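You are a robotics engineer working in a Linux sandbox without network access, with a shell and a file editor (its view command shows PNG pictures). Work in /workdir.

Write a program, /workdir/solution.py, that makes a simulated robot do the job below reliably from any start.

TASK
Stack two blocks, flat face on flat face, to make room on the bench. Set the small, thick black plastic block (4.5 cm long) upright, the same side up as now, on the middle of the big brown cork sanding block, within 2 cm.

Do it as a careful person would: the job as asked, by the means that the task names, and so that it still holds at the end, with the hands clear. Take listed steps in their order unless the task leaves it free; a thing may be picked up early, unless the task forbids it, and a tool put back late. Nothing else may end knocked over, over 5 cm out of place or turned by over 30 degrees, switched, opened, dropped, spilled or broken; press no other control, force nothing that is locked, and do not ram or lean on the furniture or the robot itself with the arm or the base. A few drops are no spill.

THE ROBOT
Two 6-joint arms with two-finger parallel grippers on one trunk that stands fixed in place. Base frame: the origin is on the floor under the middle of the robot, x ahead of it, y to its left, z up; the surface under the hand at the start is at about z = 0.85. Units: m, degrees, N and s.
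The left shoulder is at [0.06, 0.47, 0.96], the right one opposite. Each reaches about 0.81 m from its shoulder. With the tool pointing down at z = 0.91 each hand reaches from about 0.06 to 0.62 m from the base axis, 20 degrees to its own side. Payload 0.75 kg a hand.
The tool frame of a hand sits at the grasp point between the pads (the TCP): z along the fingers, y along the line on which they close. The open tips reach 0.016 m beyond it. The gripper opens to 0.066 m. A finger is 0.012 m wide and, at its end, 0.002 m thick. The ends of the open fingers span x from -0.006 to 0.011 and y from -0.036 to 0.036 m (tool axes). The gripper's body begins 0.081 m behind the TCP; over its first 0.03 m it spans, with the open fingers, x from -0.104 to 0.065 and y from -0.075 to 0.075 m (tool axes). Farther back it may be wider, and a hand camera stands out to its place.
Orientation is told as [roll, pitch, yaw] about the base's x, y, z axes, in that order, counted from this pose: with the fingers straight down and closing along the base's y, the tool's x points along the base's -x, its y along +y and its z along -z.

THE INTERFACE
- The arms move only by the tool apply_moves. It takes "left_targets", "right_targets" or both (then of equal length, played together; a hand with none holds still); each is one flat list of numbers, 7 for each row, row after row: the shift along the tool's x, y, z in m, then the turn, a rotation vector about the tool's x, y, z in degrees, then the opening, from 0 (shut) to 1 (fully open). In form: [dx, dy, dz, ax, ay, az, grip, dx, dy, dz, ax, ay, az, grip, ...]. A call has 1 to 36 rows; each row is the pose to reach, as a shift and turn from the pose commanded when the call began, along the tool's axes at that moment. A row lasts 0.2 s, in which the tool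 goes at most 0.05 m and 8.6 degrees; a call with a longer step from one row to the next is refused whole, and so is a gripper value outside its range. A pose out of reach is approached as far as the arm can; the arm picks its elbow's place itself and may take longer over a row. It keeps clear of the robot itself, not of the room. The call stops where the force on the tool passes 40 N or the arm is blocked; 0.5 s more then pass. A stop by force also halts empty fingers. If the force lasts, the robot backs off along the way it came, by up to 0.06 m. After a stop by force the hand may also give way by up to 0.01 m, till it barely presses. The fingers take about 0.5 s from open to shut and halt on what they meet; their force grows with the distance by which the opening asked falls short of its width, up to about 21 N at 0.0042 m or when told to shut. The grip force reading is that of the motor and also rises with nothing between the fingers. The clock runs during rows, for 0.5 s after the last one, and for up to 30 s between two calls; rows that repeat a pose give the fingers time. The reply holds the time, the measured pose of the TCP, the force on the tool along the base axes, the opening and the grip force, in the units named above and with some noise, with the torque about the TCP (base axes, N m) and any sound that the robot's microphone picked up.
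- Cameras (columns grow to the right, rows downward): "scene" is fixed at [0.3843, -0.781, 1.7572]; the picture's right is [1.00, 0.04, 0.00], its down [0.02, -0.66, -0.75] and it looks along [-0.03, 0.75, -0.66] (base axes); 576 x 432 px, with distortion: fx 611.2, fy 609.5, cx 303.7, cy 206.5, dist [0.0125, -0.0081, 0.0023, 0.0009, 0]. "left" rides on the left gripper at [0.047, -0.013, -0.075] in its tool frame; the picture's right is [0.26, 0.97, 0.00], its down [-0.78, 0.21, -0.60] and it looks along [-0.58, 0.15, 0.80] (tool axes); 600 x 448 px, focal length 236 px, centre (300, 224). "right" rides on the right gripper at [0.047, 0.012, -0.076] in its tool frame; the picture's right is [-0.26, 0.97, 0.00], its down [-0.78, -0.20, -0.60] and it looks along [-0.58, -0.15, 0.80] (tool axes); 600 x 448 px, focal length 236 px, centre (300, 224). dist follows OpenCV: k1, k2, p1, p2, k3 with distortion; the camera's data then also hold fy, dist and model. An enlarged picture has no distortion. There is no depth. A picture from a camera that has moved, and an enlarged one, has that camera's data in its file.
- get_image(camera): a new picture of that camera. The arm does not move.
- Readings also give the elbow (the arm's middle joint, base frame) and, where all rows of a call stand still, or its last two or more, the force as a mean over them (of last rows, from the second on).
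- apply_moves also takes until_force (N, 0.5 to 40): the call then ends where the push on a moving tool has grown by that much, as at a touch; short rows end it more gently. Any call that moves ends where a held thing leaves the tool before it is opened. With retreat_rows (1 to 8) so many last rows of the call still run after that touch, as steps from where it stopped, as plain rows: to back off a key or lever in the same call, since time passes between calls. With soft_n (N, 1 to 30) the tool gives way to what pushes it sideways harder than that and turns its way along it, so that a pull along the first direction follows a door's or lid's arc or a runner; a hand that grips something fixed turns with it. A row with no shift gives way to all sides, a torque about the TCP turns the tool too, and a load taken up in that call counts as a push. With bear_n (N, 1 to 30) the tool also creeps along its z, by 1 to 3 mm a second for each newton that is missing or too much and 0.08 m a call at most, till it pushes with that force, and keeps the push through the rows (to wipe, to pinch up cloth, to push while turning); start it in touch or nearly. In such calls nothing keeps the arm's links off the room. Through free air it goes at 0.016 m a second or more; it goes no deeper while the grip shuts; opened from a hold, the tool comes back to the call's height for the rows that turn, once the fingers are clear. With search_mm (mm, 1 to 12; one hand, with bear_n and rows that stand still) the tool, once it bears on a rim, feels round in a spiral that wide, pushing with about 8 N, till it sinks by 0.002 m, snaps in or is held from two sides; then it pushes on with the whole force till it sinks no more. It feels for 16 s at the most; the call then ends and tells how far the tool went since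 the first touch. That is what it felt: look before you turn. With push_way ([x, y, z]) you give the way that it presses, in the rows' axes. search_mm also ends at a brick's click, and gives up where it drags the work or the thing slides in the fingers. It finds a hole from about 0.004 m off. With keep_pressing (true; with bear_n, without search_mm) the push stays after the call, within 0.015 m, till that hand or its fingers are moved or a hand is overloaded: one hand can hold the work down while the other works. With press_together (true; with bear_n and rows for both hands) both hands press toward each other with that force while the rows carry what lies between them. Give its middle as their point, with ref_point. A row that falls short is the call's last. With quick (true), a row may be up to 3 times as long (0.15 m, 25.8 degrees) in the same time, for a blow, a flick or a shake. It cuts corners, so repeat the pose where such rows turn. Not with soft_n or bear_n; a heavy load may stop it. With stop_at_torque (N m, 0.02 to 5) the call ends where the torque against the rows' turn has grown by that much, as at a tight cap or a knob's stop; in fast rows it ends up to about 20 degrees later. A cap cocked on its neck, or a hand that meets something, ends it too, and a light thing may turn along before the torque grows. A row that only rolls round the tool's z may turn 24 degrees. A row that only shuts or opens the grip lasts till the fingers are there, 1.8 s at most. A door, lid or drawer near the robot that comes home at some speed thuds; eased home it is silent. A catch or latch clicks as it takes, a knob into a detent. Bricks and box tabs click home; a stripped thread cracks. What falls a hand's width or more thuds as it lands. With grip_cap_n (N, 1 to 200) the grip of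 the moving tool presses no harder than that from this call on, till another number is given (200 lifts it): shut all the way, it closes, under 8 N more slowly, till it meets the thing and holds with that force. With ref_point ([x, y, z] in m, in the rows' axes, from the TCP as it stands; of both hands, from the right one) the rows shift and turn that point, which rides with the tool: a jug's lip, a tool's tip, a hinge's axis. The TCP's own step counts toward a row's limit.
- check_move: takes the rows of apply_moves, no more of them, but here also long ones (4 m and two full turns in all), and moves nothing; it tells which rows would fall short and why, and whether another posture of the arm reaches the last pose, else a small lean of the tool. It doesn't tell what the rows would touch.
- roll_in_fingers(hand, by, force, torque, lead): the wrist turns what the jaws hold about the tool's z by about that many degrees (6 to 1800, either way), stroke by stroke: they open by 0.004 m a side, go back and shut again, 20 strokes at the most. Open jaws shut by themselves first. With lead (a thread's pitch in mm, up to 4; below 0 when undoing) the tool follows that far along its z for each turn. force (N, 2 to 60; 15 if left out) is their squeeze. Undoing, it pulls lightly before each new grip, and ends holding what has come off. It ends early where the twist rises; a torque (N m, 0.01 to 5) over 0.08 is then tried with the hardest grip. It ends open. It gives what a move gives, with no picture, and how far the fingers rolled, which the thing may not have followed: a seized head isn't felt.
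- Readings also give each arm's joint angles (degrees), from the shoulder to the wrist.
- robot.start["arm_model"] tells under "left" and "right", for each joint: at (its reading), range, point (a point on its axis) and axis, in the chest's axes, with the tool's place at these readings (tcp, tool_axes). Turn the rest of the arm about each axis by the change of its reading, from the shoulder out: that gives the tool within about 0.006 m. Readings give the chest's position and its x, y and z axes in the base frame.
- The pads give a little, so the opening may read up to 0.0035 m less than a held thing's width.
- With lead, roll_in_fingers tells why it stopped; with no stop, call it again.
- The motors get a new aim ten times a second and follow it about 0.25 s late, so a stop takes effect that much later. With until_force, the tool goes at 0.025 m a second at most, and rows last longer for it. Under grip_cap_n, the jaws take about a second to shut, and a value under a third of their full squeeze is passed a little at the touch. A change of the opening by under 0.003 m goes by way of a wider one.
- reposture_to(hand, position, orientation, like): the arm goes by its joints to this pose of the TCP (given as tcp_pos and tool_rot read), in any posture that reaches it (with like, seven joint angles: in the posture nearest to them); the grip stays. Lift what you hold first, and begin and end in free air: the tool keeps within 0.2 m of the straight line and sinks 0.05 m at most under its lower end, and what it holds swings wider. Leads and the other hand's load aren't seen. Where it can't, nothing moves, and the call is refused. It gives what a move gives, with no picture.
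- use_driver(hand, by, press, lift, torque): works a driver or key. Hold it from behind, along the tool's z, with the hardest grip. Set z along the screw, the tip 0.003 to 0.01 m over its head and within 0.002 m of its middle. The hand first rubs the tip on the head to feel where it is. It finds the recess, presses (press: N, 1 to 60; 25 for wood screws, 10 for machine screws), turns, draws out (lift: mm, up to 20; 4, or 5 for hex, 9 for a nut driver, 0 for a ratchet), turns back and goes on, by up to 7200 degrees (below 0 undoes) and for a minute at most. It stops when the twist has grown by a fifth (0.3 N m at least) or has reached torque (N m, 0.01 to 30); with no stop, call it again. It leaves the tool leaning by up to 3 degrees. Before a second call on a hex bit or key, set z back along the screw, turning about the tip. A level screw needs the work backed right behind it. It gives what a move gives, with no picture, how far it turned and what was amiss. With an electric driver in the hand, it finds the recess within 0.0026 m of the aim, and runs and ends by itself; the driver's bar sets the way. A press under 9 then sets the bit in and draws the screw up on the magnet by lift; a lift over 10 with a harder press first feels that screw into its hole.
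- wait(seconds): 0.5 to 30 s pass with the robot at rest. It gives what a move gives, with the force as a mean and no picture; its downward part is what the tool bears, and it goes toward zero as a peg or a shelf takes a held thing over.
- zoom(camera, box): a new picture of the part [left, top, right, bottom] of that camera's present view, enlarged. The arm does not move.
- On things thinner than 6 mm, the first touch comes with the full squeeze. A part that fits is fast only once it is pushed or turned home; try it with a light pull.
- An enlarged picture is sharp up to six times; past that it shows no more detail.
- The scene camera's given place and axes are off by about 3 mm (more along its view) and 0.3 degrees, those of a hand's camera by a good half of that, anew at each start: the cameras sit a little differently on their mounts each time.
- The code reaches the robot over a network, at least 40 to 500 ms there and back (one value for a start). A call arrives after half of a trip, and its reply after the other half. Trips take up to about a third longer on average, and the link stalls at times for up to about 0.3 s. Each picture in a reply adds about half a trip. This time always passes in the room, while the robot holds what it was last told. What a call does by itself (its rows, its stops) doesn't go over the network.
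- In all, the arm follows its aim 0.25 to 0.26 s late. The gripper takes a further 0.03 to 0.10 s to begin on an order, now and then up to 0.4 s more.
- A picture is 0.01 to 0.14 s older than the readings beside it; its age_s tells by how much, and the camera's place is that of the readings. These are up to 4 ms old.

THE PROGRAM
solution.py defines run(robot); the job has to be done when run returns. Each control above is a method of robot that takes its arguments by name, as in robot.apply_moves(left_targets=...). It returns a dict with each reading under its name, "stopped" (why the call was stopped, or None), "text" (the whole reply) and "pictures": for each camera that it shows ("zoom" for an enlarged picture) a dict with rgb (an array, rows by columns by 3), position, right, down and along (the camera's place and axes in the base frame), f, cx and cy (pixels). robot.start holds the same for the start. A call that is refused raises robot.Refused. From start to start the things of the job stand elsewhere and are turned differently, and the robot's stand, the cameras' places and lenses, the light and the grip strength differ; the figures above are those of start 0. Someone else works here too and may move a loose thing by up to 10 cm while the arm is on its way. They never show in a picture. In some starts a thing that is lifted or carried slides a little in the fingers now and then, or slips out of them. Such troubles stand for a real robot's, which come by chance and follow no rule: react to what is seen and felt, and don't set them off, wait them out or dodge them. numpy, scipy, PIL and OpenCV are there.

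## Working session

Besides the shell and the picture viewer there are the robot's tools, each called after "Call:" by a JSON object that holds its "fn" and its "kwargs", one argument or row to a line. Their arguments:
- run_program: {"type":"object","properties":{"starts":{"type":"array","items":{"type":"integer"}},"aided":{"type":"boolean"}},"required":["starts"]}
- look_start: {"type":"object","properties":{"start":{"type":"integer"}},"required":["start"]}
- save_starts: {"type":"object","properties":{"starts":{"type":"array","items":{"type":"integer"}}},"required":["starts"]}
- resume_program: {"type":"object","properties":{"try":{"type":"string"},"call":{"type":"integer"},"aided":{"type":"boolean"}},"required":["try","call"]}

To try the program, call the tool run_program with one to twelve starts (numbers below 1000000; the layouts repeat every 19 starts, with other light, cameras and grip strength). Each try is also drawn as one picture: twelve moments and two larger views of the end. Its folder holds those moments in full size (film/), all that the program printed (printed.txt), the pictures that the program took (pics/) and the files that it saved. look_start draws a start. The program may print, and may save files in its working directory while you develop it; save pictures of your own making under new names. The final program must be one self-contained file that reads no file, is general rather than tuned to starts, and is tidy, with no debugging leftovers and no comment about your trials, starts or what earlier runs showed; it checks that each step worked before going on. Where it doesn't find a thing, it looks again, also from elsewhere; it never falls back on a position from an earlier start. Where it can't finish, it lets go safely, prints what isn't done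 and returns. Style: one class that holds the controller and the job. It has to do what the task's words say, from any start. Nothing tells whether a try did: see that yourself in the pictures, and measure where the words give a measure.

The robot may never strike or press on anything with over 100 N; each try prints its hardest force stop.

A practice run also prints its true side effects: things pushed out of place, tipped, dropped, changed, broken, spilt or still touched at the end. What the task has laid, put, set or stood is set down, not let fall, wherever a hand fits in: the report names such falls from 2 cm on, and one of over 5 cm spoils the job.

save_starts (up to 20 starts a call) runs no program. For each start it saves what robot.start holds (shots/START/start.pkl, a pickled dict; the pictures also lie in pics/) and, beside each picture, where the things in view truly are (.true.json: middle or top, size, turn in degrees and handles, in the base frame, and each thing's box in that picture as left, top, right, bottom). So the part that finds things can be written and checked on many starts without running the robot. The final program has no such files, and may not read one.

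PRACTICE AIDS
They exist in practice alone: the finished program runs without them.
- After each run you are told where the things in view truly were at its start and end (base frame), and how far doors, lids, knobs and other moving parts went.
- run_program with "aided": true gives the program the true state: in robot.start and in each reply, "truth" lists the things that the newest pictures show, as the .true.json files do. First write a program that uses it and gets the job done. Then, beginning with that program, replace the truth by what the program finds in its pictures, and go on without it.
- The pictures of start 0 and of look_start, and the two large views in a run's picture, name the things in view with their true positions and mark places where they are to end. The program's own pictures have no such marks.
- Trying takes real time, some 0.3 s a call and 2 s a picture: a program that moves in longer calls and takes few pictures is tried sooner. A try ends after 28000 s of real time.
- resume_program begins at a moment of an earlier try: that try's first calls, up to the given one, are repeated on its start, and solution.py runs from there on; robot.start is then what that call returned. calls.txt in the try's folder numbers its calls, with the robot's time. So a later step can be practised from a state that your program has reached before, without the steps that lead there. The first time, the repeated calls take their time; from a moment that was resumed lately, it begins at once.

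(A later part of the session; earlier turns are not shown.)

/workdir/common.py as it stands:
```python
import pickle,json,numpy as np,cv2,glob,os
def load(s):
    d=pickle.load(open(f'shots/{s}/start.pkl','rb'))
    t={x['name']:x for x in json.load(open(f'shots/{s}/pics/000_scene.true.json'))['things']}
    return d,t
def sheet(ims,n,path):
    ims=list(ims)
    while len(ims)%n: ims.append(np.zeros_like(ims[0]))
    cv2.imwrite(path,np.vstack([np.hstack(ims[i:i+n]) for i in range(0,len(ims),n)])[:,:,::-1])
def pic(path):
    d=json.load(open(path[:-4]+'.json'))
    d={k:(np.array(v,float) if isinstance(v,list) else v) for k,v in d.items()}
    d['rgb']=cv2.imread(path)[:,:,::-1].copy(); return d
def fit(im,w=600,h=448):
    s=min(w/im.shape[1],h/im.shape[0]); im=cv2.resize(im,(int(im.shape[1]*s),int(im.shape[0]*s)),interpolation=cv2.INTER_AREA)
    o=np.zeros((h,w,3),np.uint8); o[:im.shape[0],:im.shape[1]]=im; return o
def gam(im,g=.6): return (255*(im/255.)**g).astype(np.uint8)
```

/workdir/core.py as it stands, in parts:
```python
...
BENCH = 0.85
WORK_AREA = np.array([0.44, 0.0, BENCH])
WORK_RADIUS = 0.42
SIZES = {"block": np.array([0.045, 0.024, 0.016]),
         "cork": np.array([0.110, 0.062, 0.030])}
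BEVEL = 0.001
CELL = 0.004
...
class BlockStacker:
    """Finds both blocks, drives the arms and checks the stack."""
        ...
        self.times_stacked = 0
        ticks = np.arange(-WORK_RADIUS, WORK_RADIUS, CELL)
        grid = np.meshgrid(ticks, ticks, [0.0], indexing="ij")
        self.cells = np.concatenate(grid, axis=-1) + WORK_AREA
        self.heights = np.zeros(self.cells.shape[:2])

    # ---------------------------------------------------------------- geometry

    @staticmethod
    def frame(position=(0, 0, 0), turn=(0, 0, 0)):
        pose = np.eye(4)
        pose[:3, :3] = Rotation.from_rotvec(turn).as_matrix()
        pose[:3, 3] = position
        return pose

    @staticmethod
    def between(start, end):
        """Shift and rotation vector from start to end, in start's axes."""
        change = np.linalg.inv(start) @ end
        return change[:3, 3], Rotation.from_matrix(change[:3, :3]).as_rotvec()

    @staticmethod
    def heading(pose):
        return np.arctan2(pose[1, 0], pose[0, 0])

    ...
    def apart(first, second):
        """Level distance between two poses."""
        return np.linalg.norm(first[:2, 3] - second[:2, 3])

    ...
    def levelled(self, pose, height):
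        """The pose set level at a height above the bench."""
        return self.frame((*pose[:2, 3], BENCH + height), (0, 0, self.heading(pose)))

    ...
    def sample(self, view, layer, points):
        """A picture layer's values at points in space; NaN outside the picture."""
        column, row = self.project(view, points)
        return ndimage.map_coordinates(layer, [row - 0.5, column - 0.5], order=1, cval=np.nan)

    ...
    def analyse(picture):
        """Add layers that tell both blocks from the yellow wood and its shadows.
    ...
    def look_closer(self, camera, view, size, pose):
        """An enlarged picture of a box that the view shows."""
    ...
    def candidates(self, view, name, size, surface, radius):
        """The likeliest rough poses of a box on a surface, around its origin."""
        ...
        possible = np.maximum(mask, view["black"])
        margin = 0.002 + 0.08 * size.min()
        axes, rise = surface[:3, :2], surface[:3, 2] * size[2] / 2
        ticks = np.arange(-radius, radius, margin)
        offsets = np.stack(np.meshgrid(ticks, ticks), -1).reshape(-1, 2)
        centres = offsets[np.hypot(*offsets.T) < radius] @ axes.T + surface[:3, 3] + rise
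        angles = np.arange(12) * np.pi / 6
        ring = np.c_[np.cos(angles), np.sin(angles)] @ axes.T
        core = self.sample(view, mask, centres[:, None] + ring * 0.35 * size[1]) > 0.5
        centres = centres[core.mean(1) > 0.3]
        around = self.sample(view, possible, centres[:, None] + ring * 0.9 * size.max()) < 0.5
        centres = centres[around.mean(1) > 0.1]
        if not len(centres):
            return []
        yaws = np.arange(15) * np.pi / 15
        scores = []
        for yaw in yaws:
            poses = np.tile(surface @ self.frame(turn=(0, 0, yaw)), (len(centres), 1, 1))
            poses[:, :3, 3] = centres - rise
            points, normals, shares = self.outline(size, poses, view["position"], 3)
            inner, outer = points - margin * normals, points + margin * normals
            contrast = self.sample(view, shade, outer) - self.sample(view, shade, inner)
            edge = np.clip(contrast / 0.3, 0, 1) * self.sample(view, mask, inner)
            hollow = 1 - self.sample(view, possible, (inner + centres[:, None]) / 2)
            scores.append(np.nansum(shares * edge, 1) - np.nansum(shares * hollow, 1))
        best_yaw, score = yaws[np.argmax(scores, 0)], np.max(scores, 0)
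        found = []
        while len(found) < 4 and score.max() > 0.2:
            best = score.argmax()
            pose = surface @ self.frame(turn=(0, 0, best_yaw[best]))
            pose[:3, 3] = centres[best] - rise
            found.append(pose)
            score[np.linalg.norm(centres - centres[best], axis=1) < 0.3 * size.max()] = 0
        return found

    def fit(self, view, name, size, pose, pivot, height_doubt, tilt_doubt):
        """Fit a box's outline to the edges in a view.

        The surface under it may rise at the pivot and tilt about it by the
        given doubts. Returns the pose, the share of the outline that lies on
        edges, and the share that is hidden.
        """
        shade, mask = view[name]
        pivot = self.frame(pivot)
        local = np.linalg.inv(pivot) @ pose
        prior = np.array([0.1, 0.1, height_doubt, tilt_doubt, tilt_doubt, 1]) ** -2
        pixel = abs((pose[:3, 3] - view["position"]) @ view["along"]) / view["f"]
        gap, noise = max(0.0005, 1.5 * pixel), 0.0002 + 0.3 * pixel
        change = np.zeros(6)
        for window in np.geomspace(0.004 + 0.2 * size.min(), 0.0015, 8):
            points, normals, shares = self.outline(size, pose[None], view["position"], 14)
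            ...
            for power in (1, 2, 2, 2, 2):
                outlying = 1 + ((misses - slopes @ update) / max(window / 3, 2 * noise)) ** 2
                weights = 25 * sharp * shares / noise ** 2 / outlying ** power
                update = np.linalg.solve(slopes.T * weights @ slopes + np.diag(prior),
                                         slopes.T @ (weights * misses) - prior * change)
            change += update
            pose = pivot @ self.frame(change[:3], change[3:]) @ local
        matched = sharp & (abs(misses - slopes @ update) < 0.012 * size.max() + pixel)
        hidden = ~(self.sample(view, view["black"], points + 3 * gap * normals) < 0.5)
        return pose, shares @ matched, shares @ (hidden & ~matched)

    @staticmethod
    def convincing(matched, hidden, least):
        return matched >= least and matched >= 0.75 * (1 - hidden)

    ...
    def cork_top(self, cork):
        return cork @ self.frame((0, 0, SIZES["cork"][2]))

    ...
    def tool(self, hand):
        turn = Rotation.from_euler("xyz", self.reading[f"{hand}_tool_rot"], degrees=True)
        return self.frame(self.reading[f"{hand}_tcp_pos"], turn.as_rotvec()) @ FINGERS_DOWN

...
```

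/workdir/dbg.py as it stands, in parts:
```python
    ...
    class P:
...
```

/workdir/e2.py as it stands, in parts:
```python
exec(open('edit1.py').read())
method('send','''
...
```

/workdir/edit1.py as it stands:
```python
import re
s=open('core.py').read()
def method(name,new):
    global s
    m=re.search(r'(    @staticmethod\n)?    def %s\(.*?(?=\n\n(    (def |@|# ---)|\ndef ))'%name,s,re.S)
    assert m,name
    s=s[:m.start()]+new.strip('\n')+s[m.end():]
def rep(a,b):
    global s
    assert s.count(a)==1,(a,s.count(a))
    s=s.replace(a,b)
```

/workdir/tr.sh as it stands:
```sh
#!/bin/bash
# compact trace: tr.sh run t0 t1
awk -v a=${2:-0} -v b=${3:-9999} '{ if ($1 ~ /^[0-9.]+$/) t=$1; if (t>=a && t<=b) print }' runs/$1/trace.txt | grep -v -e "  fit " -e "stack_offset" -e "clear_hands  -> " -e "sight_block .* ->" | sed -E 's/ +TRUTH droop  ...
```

View /workdir/view/a.png

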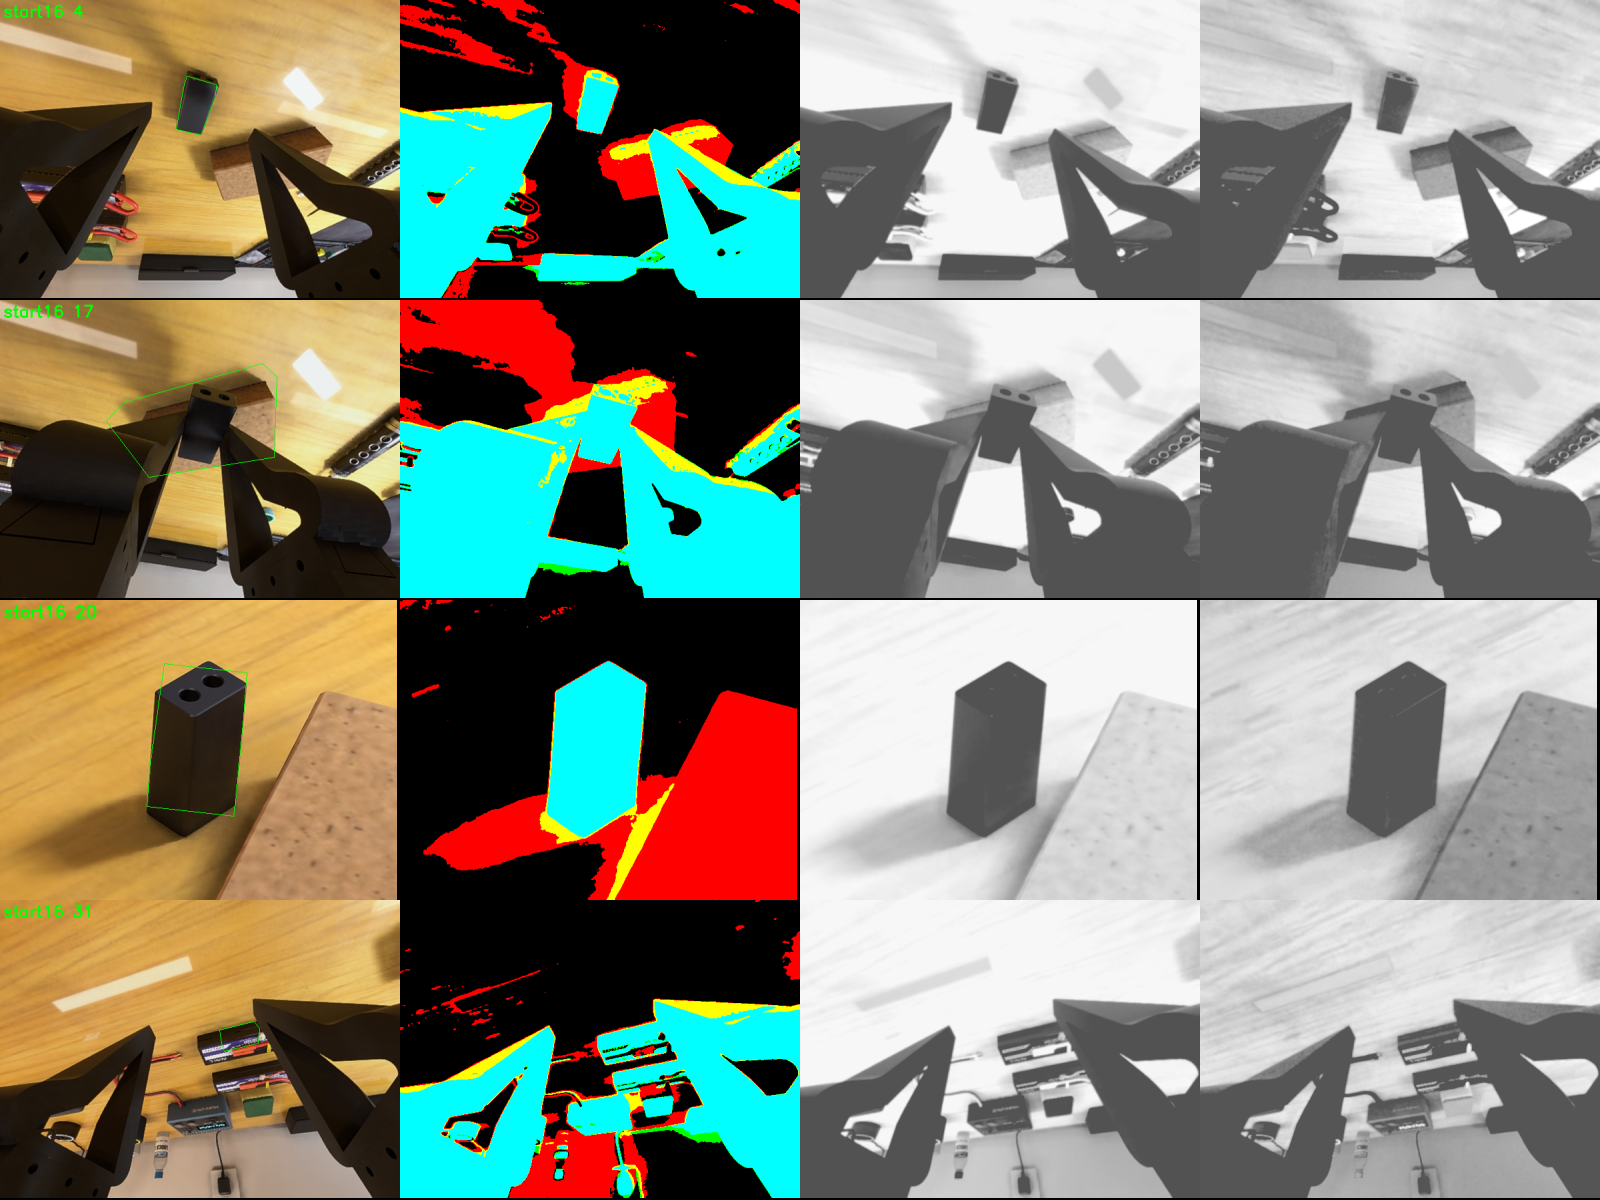

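```bash
cd /workdir && ./tr.sh 006_start1 9 130 | grep -v "steer . at \[2[456]" | awk '/steer/{if(prev ~ /steer/) {prev=$0; next}} {print; prev=$0}' | head -64; for s in 9 11 12 14 15 18; do echo == $s; ./tr.sh 006_start$s | grep -B3 "sight_block RAISED\|steer RAISED" | head -4; done
```

```text
 pic 0 scene
 pic 1 scene
9 find_in_scene cork -> [455 53 850|-0 -0 58]
 pic 2 scene
 pic 3 scene
 pic 4 scene
 pic 5 scene
9 find_in_scene block -> [440 -36 850|-0 0 0]
9 plan -> {cost=1.777 hand=left site=[440 -36 850|-0 -0 -89] tilt=0.436 width=0.045 opening=0.066 goal=[455 53 880|0 0 -89] on_cork=True}
21 steer l at [441 4 1008|-0 -24 -89] err [ 0 1 -1] F [-23, 23, -11] gap 66.1/0
 C ([0.518, 0.049, 0.865], 54, 0)
23 steer l at [439 4 939|-0 -24 -89] err [-1. 0 -9] F [18, -16, 3] gap 66.1/0
 pic 6 left
 C ([0.535, 0.048, 0.865], 53, 0)
23 find_by_hand left block -> [442 -41 855|3 -1 0]
 C ([0.536, 0.048, 0.865], 53, 0)
25 steer l at [439 -23 913|1 -20 -90] err [-0 0 -2] F [-22, 26, -5] gap 66.1/0
 pic 7 left
25 find_by_hand left block -> [441 -39 854|-5 1 -179]
27 set_fingers l at [439 -23 913|1 -21 -90] err F [-15, 17, -2] gap 66.1/0
28 steer l at [441 -35 896|1 -19 -89] err [ 0 -1 0] F [-22, 27, -3] gap 66.1/0
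39 touch_down left -> -0.001
 B ([0.441, -0.036, 0.858], -90, 0)
40 set_fingers l at [441 -39 871|1 -19 -90] err F [-21, 24, -0] gap 44.0/34
40 pick -> [441 -39 854|1 5 -89]
STOPPED stopped in row 4 (left hand): the held thing left the tool; the commanded pose is now the measured one
 B ([0.453, -0.036, 0.858], -89, 0)
43 steer RAISED the block slipped out
43 carry RAISED the block slipped out
44 set_fingers l at [441 -39 886|1 -19 -90] err F [-9, 9, -2] gap 8.0/0
46 steer l at [434 -19 952|2 -20 -90] err [ 2 -0 7] F [23, -27, 3] gap 8.0/0
 pic 8 scene
 pic 9 scene
 pic 10 scene
 pic 11 scene
 pic 12 scene
57 find_in_scene cork -> None
65 steer l at [423 54 1012|0 -11 -0] err [-1 1. -1. ] F [-19, 25, -10] gap 65.7/0
 pic 13 left
65 find_by_hand left cork -> [532 39 849|0 1 51]
67 steer l at [461 86 1010|-0 -11 -0] err [-1. -0 0] F [-14, 14, -4] gap 65.7/0
 pic 14 left
69 find_by_hand left cork -> [533 42 851|0 1 51]
69 search_by_hand cork -> [533 42 850|0 0 51]
 pic 15 scene
 pic 16 scene
 pic 17 scene
 pic 18 scene
 pic 19 scene
69 find_in_scene block -> [453 -35 850|-0 0 1]
69 plan -> {cost=1.877 hand=right site=[453 -35 850|-0 0 1] tilt=0.175 width=0.024 opening=0.058 goal=[404 -8 850|0 0 0] on_cork=False}
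74 steer l at [470 79 998|0 -11 0] err [ 2 -1 -11] F [-2, 1, -9] gap 65.7/0
 pic 20 right
87 find_by_hand right block -> [448 -36 848|-1 1 0]
89 steer r at [438 -36 898|-2 -8 0] err [-2 -1 -9] F [-11, -13, -1] gap 66.0/0
 pic 21 right
89 find_by_hand right block -> [448 -36 847|-2 -0 0]
91 set_fingers r at [439 -36 897|-2 -8 0] err F [3, 4, 4] gap 58.0/0
92 steer r at [444 -34 890|-2 -10 0] err [-0 0 1] F [3, 2, 5] gap 58.0/0
102 touch_down right -> 0.002
 B ([0.454, -0.036, 0.858], -88, 0)
104 set_fingers r at [448 -36 866|-2 -10 0] err F [5, 7, 4] gap 22.8/32
104 pick -> [449 -36 849|-2 -0 0]
 B ([0.453, -0.037, 0.863], -88, 1)
== 9
24 steer r at [345 -130 900|-4 -20 0] err [ 0 -0. 0] F [0, 3, 6] gap 65.9/0
 pic 7 right
24 find_by_hand right block -> None
24 sight_block RAISED the block is no longer where it was
== 11
104 steer l at [394 -9 902|3 -9 -44] err [ 0 0 -0] F [3, -6, 6] gap 66.1/0
 pic 11 left
104 find_by_hand left block -> None
104 sight_block RAISED the block is no longer where it was
== 12
25 steer r at [520 -27 902|-1 -34 0] err [-0 -0 -4] F [-15, -19, -1] gap 65.8/0
 pic 4 right
25 find_by_hand right block -> None
25 sight_block RAISED the block is no longer where it was
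== 14
24 steer r at [538 -92 897|-2 -24 -0] err [1 0 0] F [-16, -15, 0] gap 65.8/0
 pic 4 right
24 find_by_hand right block -> None
24 sight_block RAISED the block is no longer where it was
== 15
 pic 4 left
22 find_by_hand left block -> [383 21 844|4 10 3]
23 set_fingers l at [379 17 907|1 -0 1] err F [-0, 1, 4] gap 58.1/0
23 steer RAISED the left arm cannot reach that far
== 18
22 steer l at [484 45 901|1 -24 -1] err [-1. 0 -4] F [4, -4, 5] gap 66.0/0
 pic 8 left
22 find_by_hand left block -> None
22 sight_block RAISED the block is no longer where it was
```

```bash
cd /workdir && for s in 9 11 12 14 18; do echo == $s; grep -B16 "sight_block RAISED" runs/006_start$s/trace.txt | grep -e TRUTH -e "fit" -e find_by | tail -6 | cut -c1-100; done; python show.py -l 4 400 006_start9:7 006_start11:11 006_start12:4 006_start1:9
```

```text
== 9
22.1   fit block ([363.1 -134.9 841.6|4.0 1.3 178.7] 1.000 0.000)
22.1   fit block ([362.6 -134.8 842.2|4.2 0.6 178.6] 1.000 0.000)
22.1 find_by_hand right block -> [363.1 -134.9 841.6|4.0 1.3 178.7]
    TRUTH droop block ([0.356, -0.046, 0.858], -90.0, 0)
24.3   fit block ([363.1 -134.9 841.6|-4.0 -1.3 -1.3] 0.000 0.000)
24.3 find_by_hand right block -> None
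== 11
102.0   fit block ([401.7 -12.8 844.8|-3.4 -0.8 136.3] 1.000 0.000)
102.0   fit block ([401.8 -12.9 844.5|3.4 0.2 -43.8] 1.000 0.000)
102.0 find_by_hand left block -> [401.7 -12.8 844.8|-3.4 -0.8 136.3]
    TRUTH droop block ([0.352, -0.055, 0.858], -131.0, 0)
104.9   fit block ([401.7 -12.8 844.8|3.4 0.8 -43.7] 0.000 0.000)
104.9 find_by_hand left block -> None
== 12
22.7   fit block ([552.7 -28.5 848.7|2.6 -0.5 179.0] 0.806 0.194)
22.7   fit block ([552.3 -28.5 848.8|-2.6 0.6 -1.0] 0.806 0.194)
22.7 find_by_hand right block -> [552.8 -28.3 848.4|-1.2 0.5 -0.7]
    TRUTH droop block ([0.481, -0.064, 0.858], -91.0, 0)
25.2   fit block ([552.8 -28.3 848.4|-1.2 0.5 -0.7] 0.000 0.197)
25.2 find_by_hand right block -> None
== 14
22.1   fit block ([557.7 -96.0 837.2|2.5 -0.7 179.0] 1.000 0.000)
22.1   fit block ([558.4 -96.1 836.4|2.2 0.0 179.2] 1.000 0.000)
22.1 find_by_hand right block -> [557.8 -96.0 837.1|-2.5 0.6 -1.0]
    TRUTH droop block ([0.465, -0.092, 0.858], -91.0, 0)
24.1   fit block ([557.8 -96.0 837.1|-2.5 0.6 -1.0] 0.000 0.000)
24.1 find_by_hand right block -> None
== 18
21.1   fit block ([507.0 45.1 848.9|0.9 -4.4 -0.9] 1.000 0.000)
21.1   fit block ([506.8 45.1 849.2|0.8 -4.0 -0.9] 1.000 0.000)
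21.1 find_by_hand left block -> [507.0 45.1 849.0|0.8 -4.3 -0.9]
    TRUTH droop block ([0.521, -0.008, 0.858], -86.0, 0)
22.8   fit block ([507.0 45.1 849.0|0.8 -4.3 -0.9] 0.000 0.000)
22.8 find_by_hand left block -> None
```

View /workdir/view/a.png

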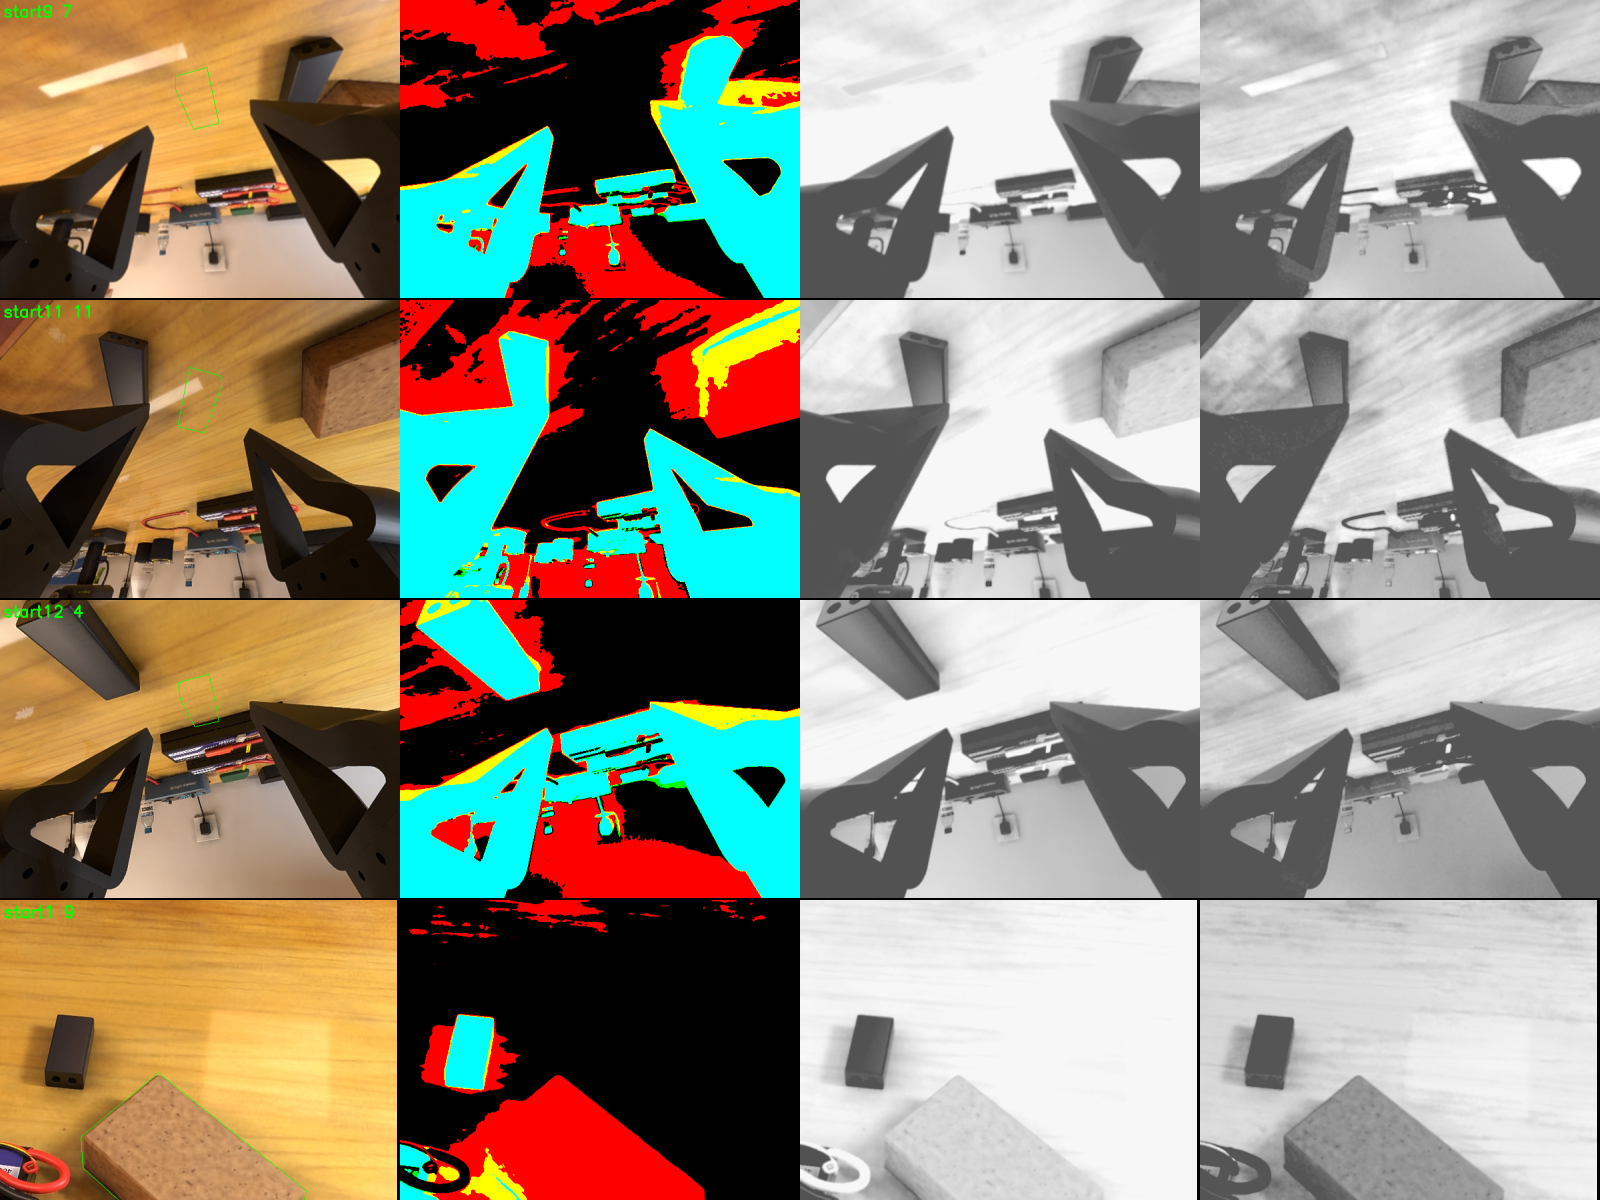

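```bash
cd /workdir && cp core.py core_v2.py && cat > e3.py <<'E'
exec(open('edit1.py').read())
rep('''SIZES = {"block": np.array([0.045, 0.024, 0.016]),
         "cork": np.array([0.110, 0.062, 0.030])}
''','''CORK = np.array([0.110, 0.062, 0.030])
BLOCK = np.array([0.045, 0.024, 0.016])
# The black block's size when it has fallen on a narrow side or on an end.
TOPPLED = [BLOCK[[0, 2, 1]], BLOCK[[1, 2, 0]]]
''')
rep('''        core = self.sample(view, mask, centres[:, None] + ring * 0.35 * size[1]) > 0.5
        centres = centres[core.mean(1) > 0.3]
''','''        core = self.sample(view, possible, centres[:, None] + ring * 0.3 * size[1]) > 0.5
        centres = centres[core.mean(1) > 0.4]
        body = np.vstack([ring * 0.3 * size[1], ring * 0.4 * size[0]])
        centres = centres[(self.sample(view, mask, centres[:, None] + body) > 0.5).mean(1) > 0.1]
''')
rep('''        given doubts. Returns the pose, the share of the outline that lies on
        edges, and the share that is hidden.
''','''        given doubts. Returns the pose, the share of the outline that lies on
        edges, and a misfit: the share that is in plain view without an edge,
        plus a penalty for an unlikely height or tilt.
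''')
rep('''        hidden = ~(self.sample(view, view["black"], points + 3 * gap * normals) < 0.5)
        return pose, shares @ matched, shares @ (hidden & ~matched)
''','''        hidden = ~(self.sample(view, view["black"], points + 3 * gap * normals) < 0.5)
        if name == "block":
            hidden |= self.sample(view, view["cork"][1] - mask, points - 3 * gap * normals) > 0.5
        unlikely = (change[2] / 0.015) ** 2 + (np.hypot(*change[3:5]) / 0.12) ** 2
        return pose, shares @ matched, shares @ ~(hidden | matched) + 0.1 * unlikely
''')
method('convincing','''
    @staticmethod
    def best_fit(fits, least):
        """The best of the fits that match at least this share of an outline, or None."""
        convincing = [fit for fit in fits if fit[1] >= least and fit[2] <= 0.4 * fit[1]]
        return max(convincing, key=lambda fit: fit[1] - fit[2], default=None)
''')
method('find_in_scene','''
    def find_in_scene(self, view, name, sizes):
        """A box's pose on the bench or the cork by the fixed camera and its size, or None."""
        fits = []
        for size in sizes:
            roughs = self.candidates(view, name, size, self.frame(WORK_AREA), WORK_RADIUS)[:3]
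            if name == "block":
                roughs[:0] = self.candidates(view, name, size, self.cork_top(self.seen["cork"]), 0.06)[:1]
            for rough in roughs:
                close = self.look_closer("scene", view, size, rough)
                pose, matched, misfit = self.fit(close, name, size, rough, rough[:3, 3], 1e-4, 1e-3)
                if matched > 0.9:
                    return pose, size
                fits.append((pose, matched, misfit, size))
        best = self.best_fit(fits, 0.6 if name == "block" else 0.5)
        return best and (best[0], best[3])
''')
method('find_by_hand','''
    def find_by_hand(self, hand, view, name, size, guess, radius, least):
        """A box's pose near a guess, as this arm's readings place it, or None."""
        tcp = self.tool(hand)[:3, 3]
        roughs = [guess, *self.candidates(view, name, size, guess, radius)]
        best = self.best_fit([self.fit(view, name, size, rough, tcp, 0.004, 0.02) for rough in roughs], least)
        return best and best[0]
''')
rep("while len(found) < 4 and score.max() > 0.2:","while len(found) < 6 and score.max() > 0.15:")
s=s.replace('SIZES["cork"]','CORK')
open('core.py','w').write(s)
E
python e3.py && cat > t5.py <<'E'
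# offline regression of find_by_hand with perturbed guesses
import sys,pickle,glob,time
from multiprocessing import Pool
from common import *
from core import *
def finds(run):
    out=[]
    with open(f'{run}/finds.pkl','rb') as f:
        while True:
            try: out.append(pickle.load(f))
            except EOFError: return out
class R: start=load(0)[0]
def cases(name,pat):
    for run in sorted(glob.glob(pat)):
        fs=[f for f in sorted(glob.glob(f'{run}/pics/*.png')) if '/000_' not in f]
        for d in finds(run):
            if d['name']=='find_by_hand' and d['a'][2]==name and d['a'][5] in (0.13,0.045): yield run,fs[d['a'][1][1]],d
def one(c):
    run,f,d=c; b=BlockStacker(R); b.reading=d['reading']; hand,(_,n),name,size,guess,radius,least=d['a'][:7]
    v=b.analyse(pic(f)); rng=np.random.default_rng(n); out=[]; t=time.time()
    if name=='block': guess=b.levelled(guess,guess[2,3]-BENCH)
    tr=d['truth'].get('sanding block' if name=='cork' else 'droop block')
    ref=d['r'] if d['r'] is not None else guess
    for r in ([0,.02,.05,.09] if name=='cork' else [0,.015,.03]):
        a=rng.uniform(0,6.3); g=b.frame((r*np.cos(a),r*np.sin(a),0))@guess@b.frame(turn=(0,0,rng.normal()*.08*(r>0)))
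        p=b.find_by_hand(hand,v,name,size,g,radius,least)
        out.append(None if p is None else p)
    ds=[None if p is None else round(1000*b.apart(p,ref)) for p in out]
    p=out[0]
    return run[5:],n,d['r'] is not None,ds,None if p is None else np.round([p[2,3]*1000,*np.degrees(p[:2,2])],1).tolist(),round((time.time()-t)/len(out),1)
if __name__=='__main__':
    with Pool(8) as P:
        res=P.map(one,list(cases(sys.argv[1],sys.argv[2])))
    for r in res:
        if len(sys.argv)>3 or not r[2] or any(x is None or x>4 for x in r[3]): print(*r)
    print(len(res))
E
nproc; python t5.py cork 'runs/00[56]_*'; python t5.py block 'runs/00[56]_*'
```

```text
2
005_start2 12 True [0, 24, 0, 0] [851.1, -2.1, -2.0] 1.7
005_start2 13 True [0, 0, 0, 15] [851.8, -2.4, -1.9] 1.5
005_start4 10 True [2, 3, 52, 42] [845.3, -1.4, 0.4] 1.1
005_start4 12 True [0, None, None, 40] [845.8, -0.7, -1.2] 1.2
006_start11 18 True [0, 0, None, 0] [852.9, -1.8, -0.5] 1.7
006_start12 16 True [0, 0, 0, None] [848.1, -3.4, -2.0] 2.2
006_start16 17 False [20, 20, None, 19] [846.7, -2.1, -1.2] 1.5
006_start18 19 True [0, 37, 19, 37] [847.5, -3.1, 1.4] 1.4
006_start9 18 True [0, 0, 1, None] [845.5, -2.5, -3.5] 0.7
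35
005_start1 15 False [2, 2, 2] [856.1, -0.7, -0.1] 0.9
006_start11 11 False [None, 54, None] None 0.4
006_start12 4 False [None, 48, 77] None 0.6
006_start14 4 False [None, None, None] None 0.1
006_start16 3 True [1, 1, 8] [846.7, 0.0, -2.5] 0.4
006_start16 60 False [None, None, None] None 0.0
006_start16 75 False [None, None, None] None 0.1
006_start16 87 False [None, None, None] None 0.6
006_start16 97 False [None, None, None] None 0.7
006_start18 8 False [None, None, 58] None 0.3
006_start9 7 False [None, None, None] None 0.2
85
```

```bash
cd /workdir && python show.py -l 4 400 006_start18:19 005_start2:13; cat > t6.py <<'E'
from t5 import *
want=[tuple(x.split(':')) for x in sys.argv[2:]]
for run,f,d in cases(sys.argv[1],'runs/0*'if 0 else 'runs/0[01][0-9]_*' if 0 else 'runs/00[5-9]_*'):
    if (run[5:],str(d['a'][1][1])) in want:
        fit0=BlockStacker.fit
        def fit1(self,*a):
            r=fit0(self,*a); 
            if r[1]>.25: print('   ',np.round(r[0][:3,3]*1000),round(np.degrees(self.heading(r[0]))),np.round(r[1:],2))
            return r
        BlockStacker.fit=fit1; fb=BlockStacker.find_by_hand
        BlockStacker.find_by_hand=lambda *a:(print(' --'),fb(*a))[1]
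        print(one((run,f,d))); BlockStacker.fit=fit0; BlockStacker.find_by_hand=fb
E
python t6.py cork 006_start18:19 006_start16:17
```

```text
 --
    [509. 160. 862.] 123 [0.42 0.37]
    [522. 175. 847.] 123 [0.62 0.15]
    [528. 205. 853.] -146 [0.29 0.34]
    [567. 274. 853.] -106 [0.26 0.22]
 --
    [522. 175. 847.] 123 [0.62 0.16]
    [529. 207. 849.] -146 [0.31 0.29]
 --
    [516. 169. 850.] 131 [0.49 0.25]
    [519. 199. 850.] -147 [0.36 0.3 ]
    [536. 154. 847.] 122 [0.35 0.29]
    [567. 274. 853.] -106 [0.27 0.19]
    [564. 265. 853.] -106 [0.28 0.23]
 --
    [522. 174. 847.] 123 [0.62 0.17]
    [518. 197. 854.] -147 [0.33 0.35]
    [536. 154. 847.] 122 [0.36 0.3 ]
('006_start16', 17, False, [20, 20, None, 19], [846.7, -2.1, -1.2], 0.3)
 --
    [351. 133. 848.] 54 [0.33 0.04]
    [330. 103. 847.] -126 [0.38 0.08]
    [351. 133. 848.] 54 [0.33 0.04]
 --
    [351. 133. 848.] 54 [0.33 0.04]
 --
    [341. 118. 848.] 54 [0.36 0.05]
    [374. 167. 847.] 57 [0.26 0.48]
    [351. 133. 848.] 54 [0.34 0.04]
 --
    [351. 133. 848.] 54 [0.34 0.02]
    [319.  88. 847.] 54 [0.3  0.09]
('006_start18', 19, True, [0, 37, 19, 37], [847.5, -3.1, 1.4], 0.2)
```

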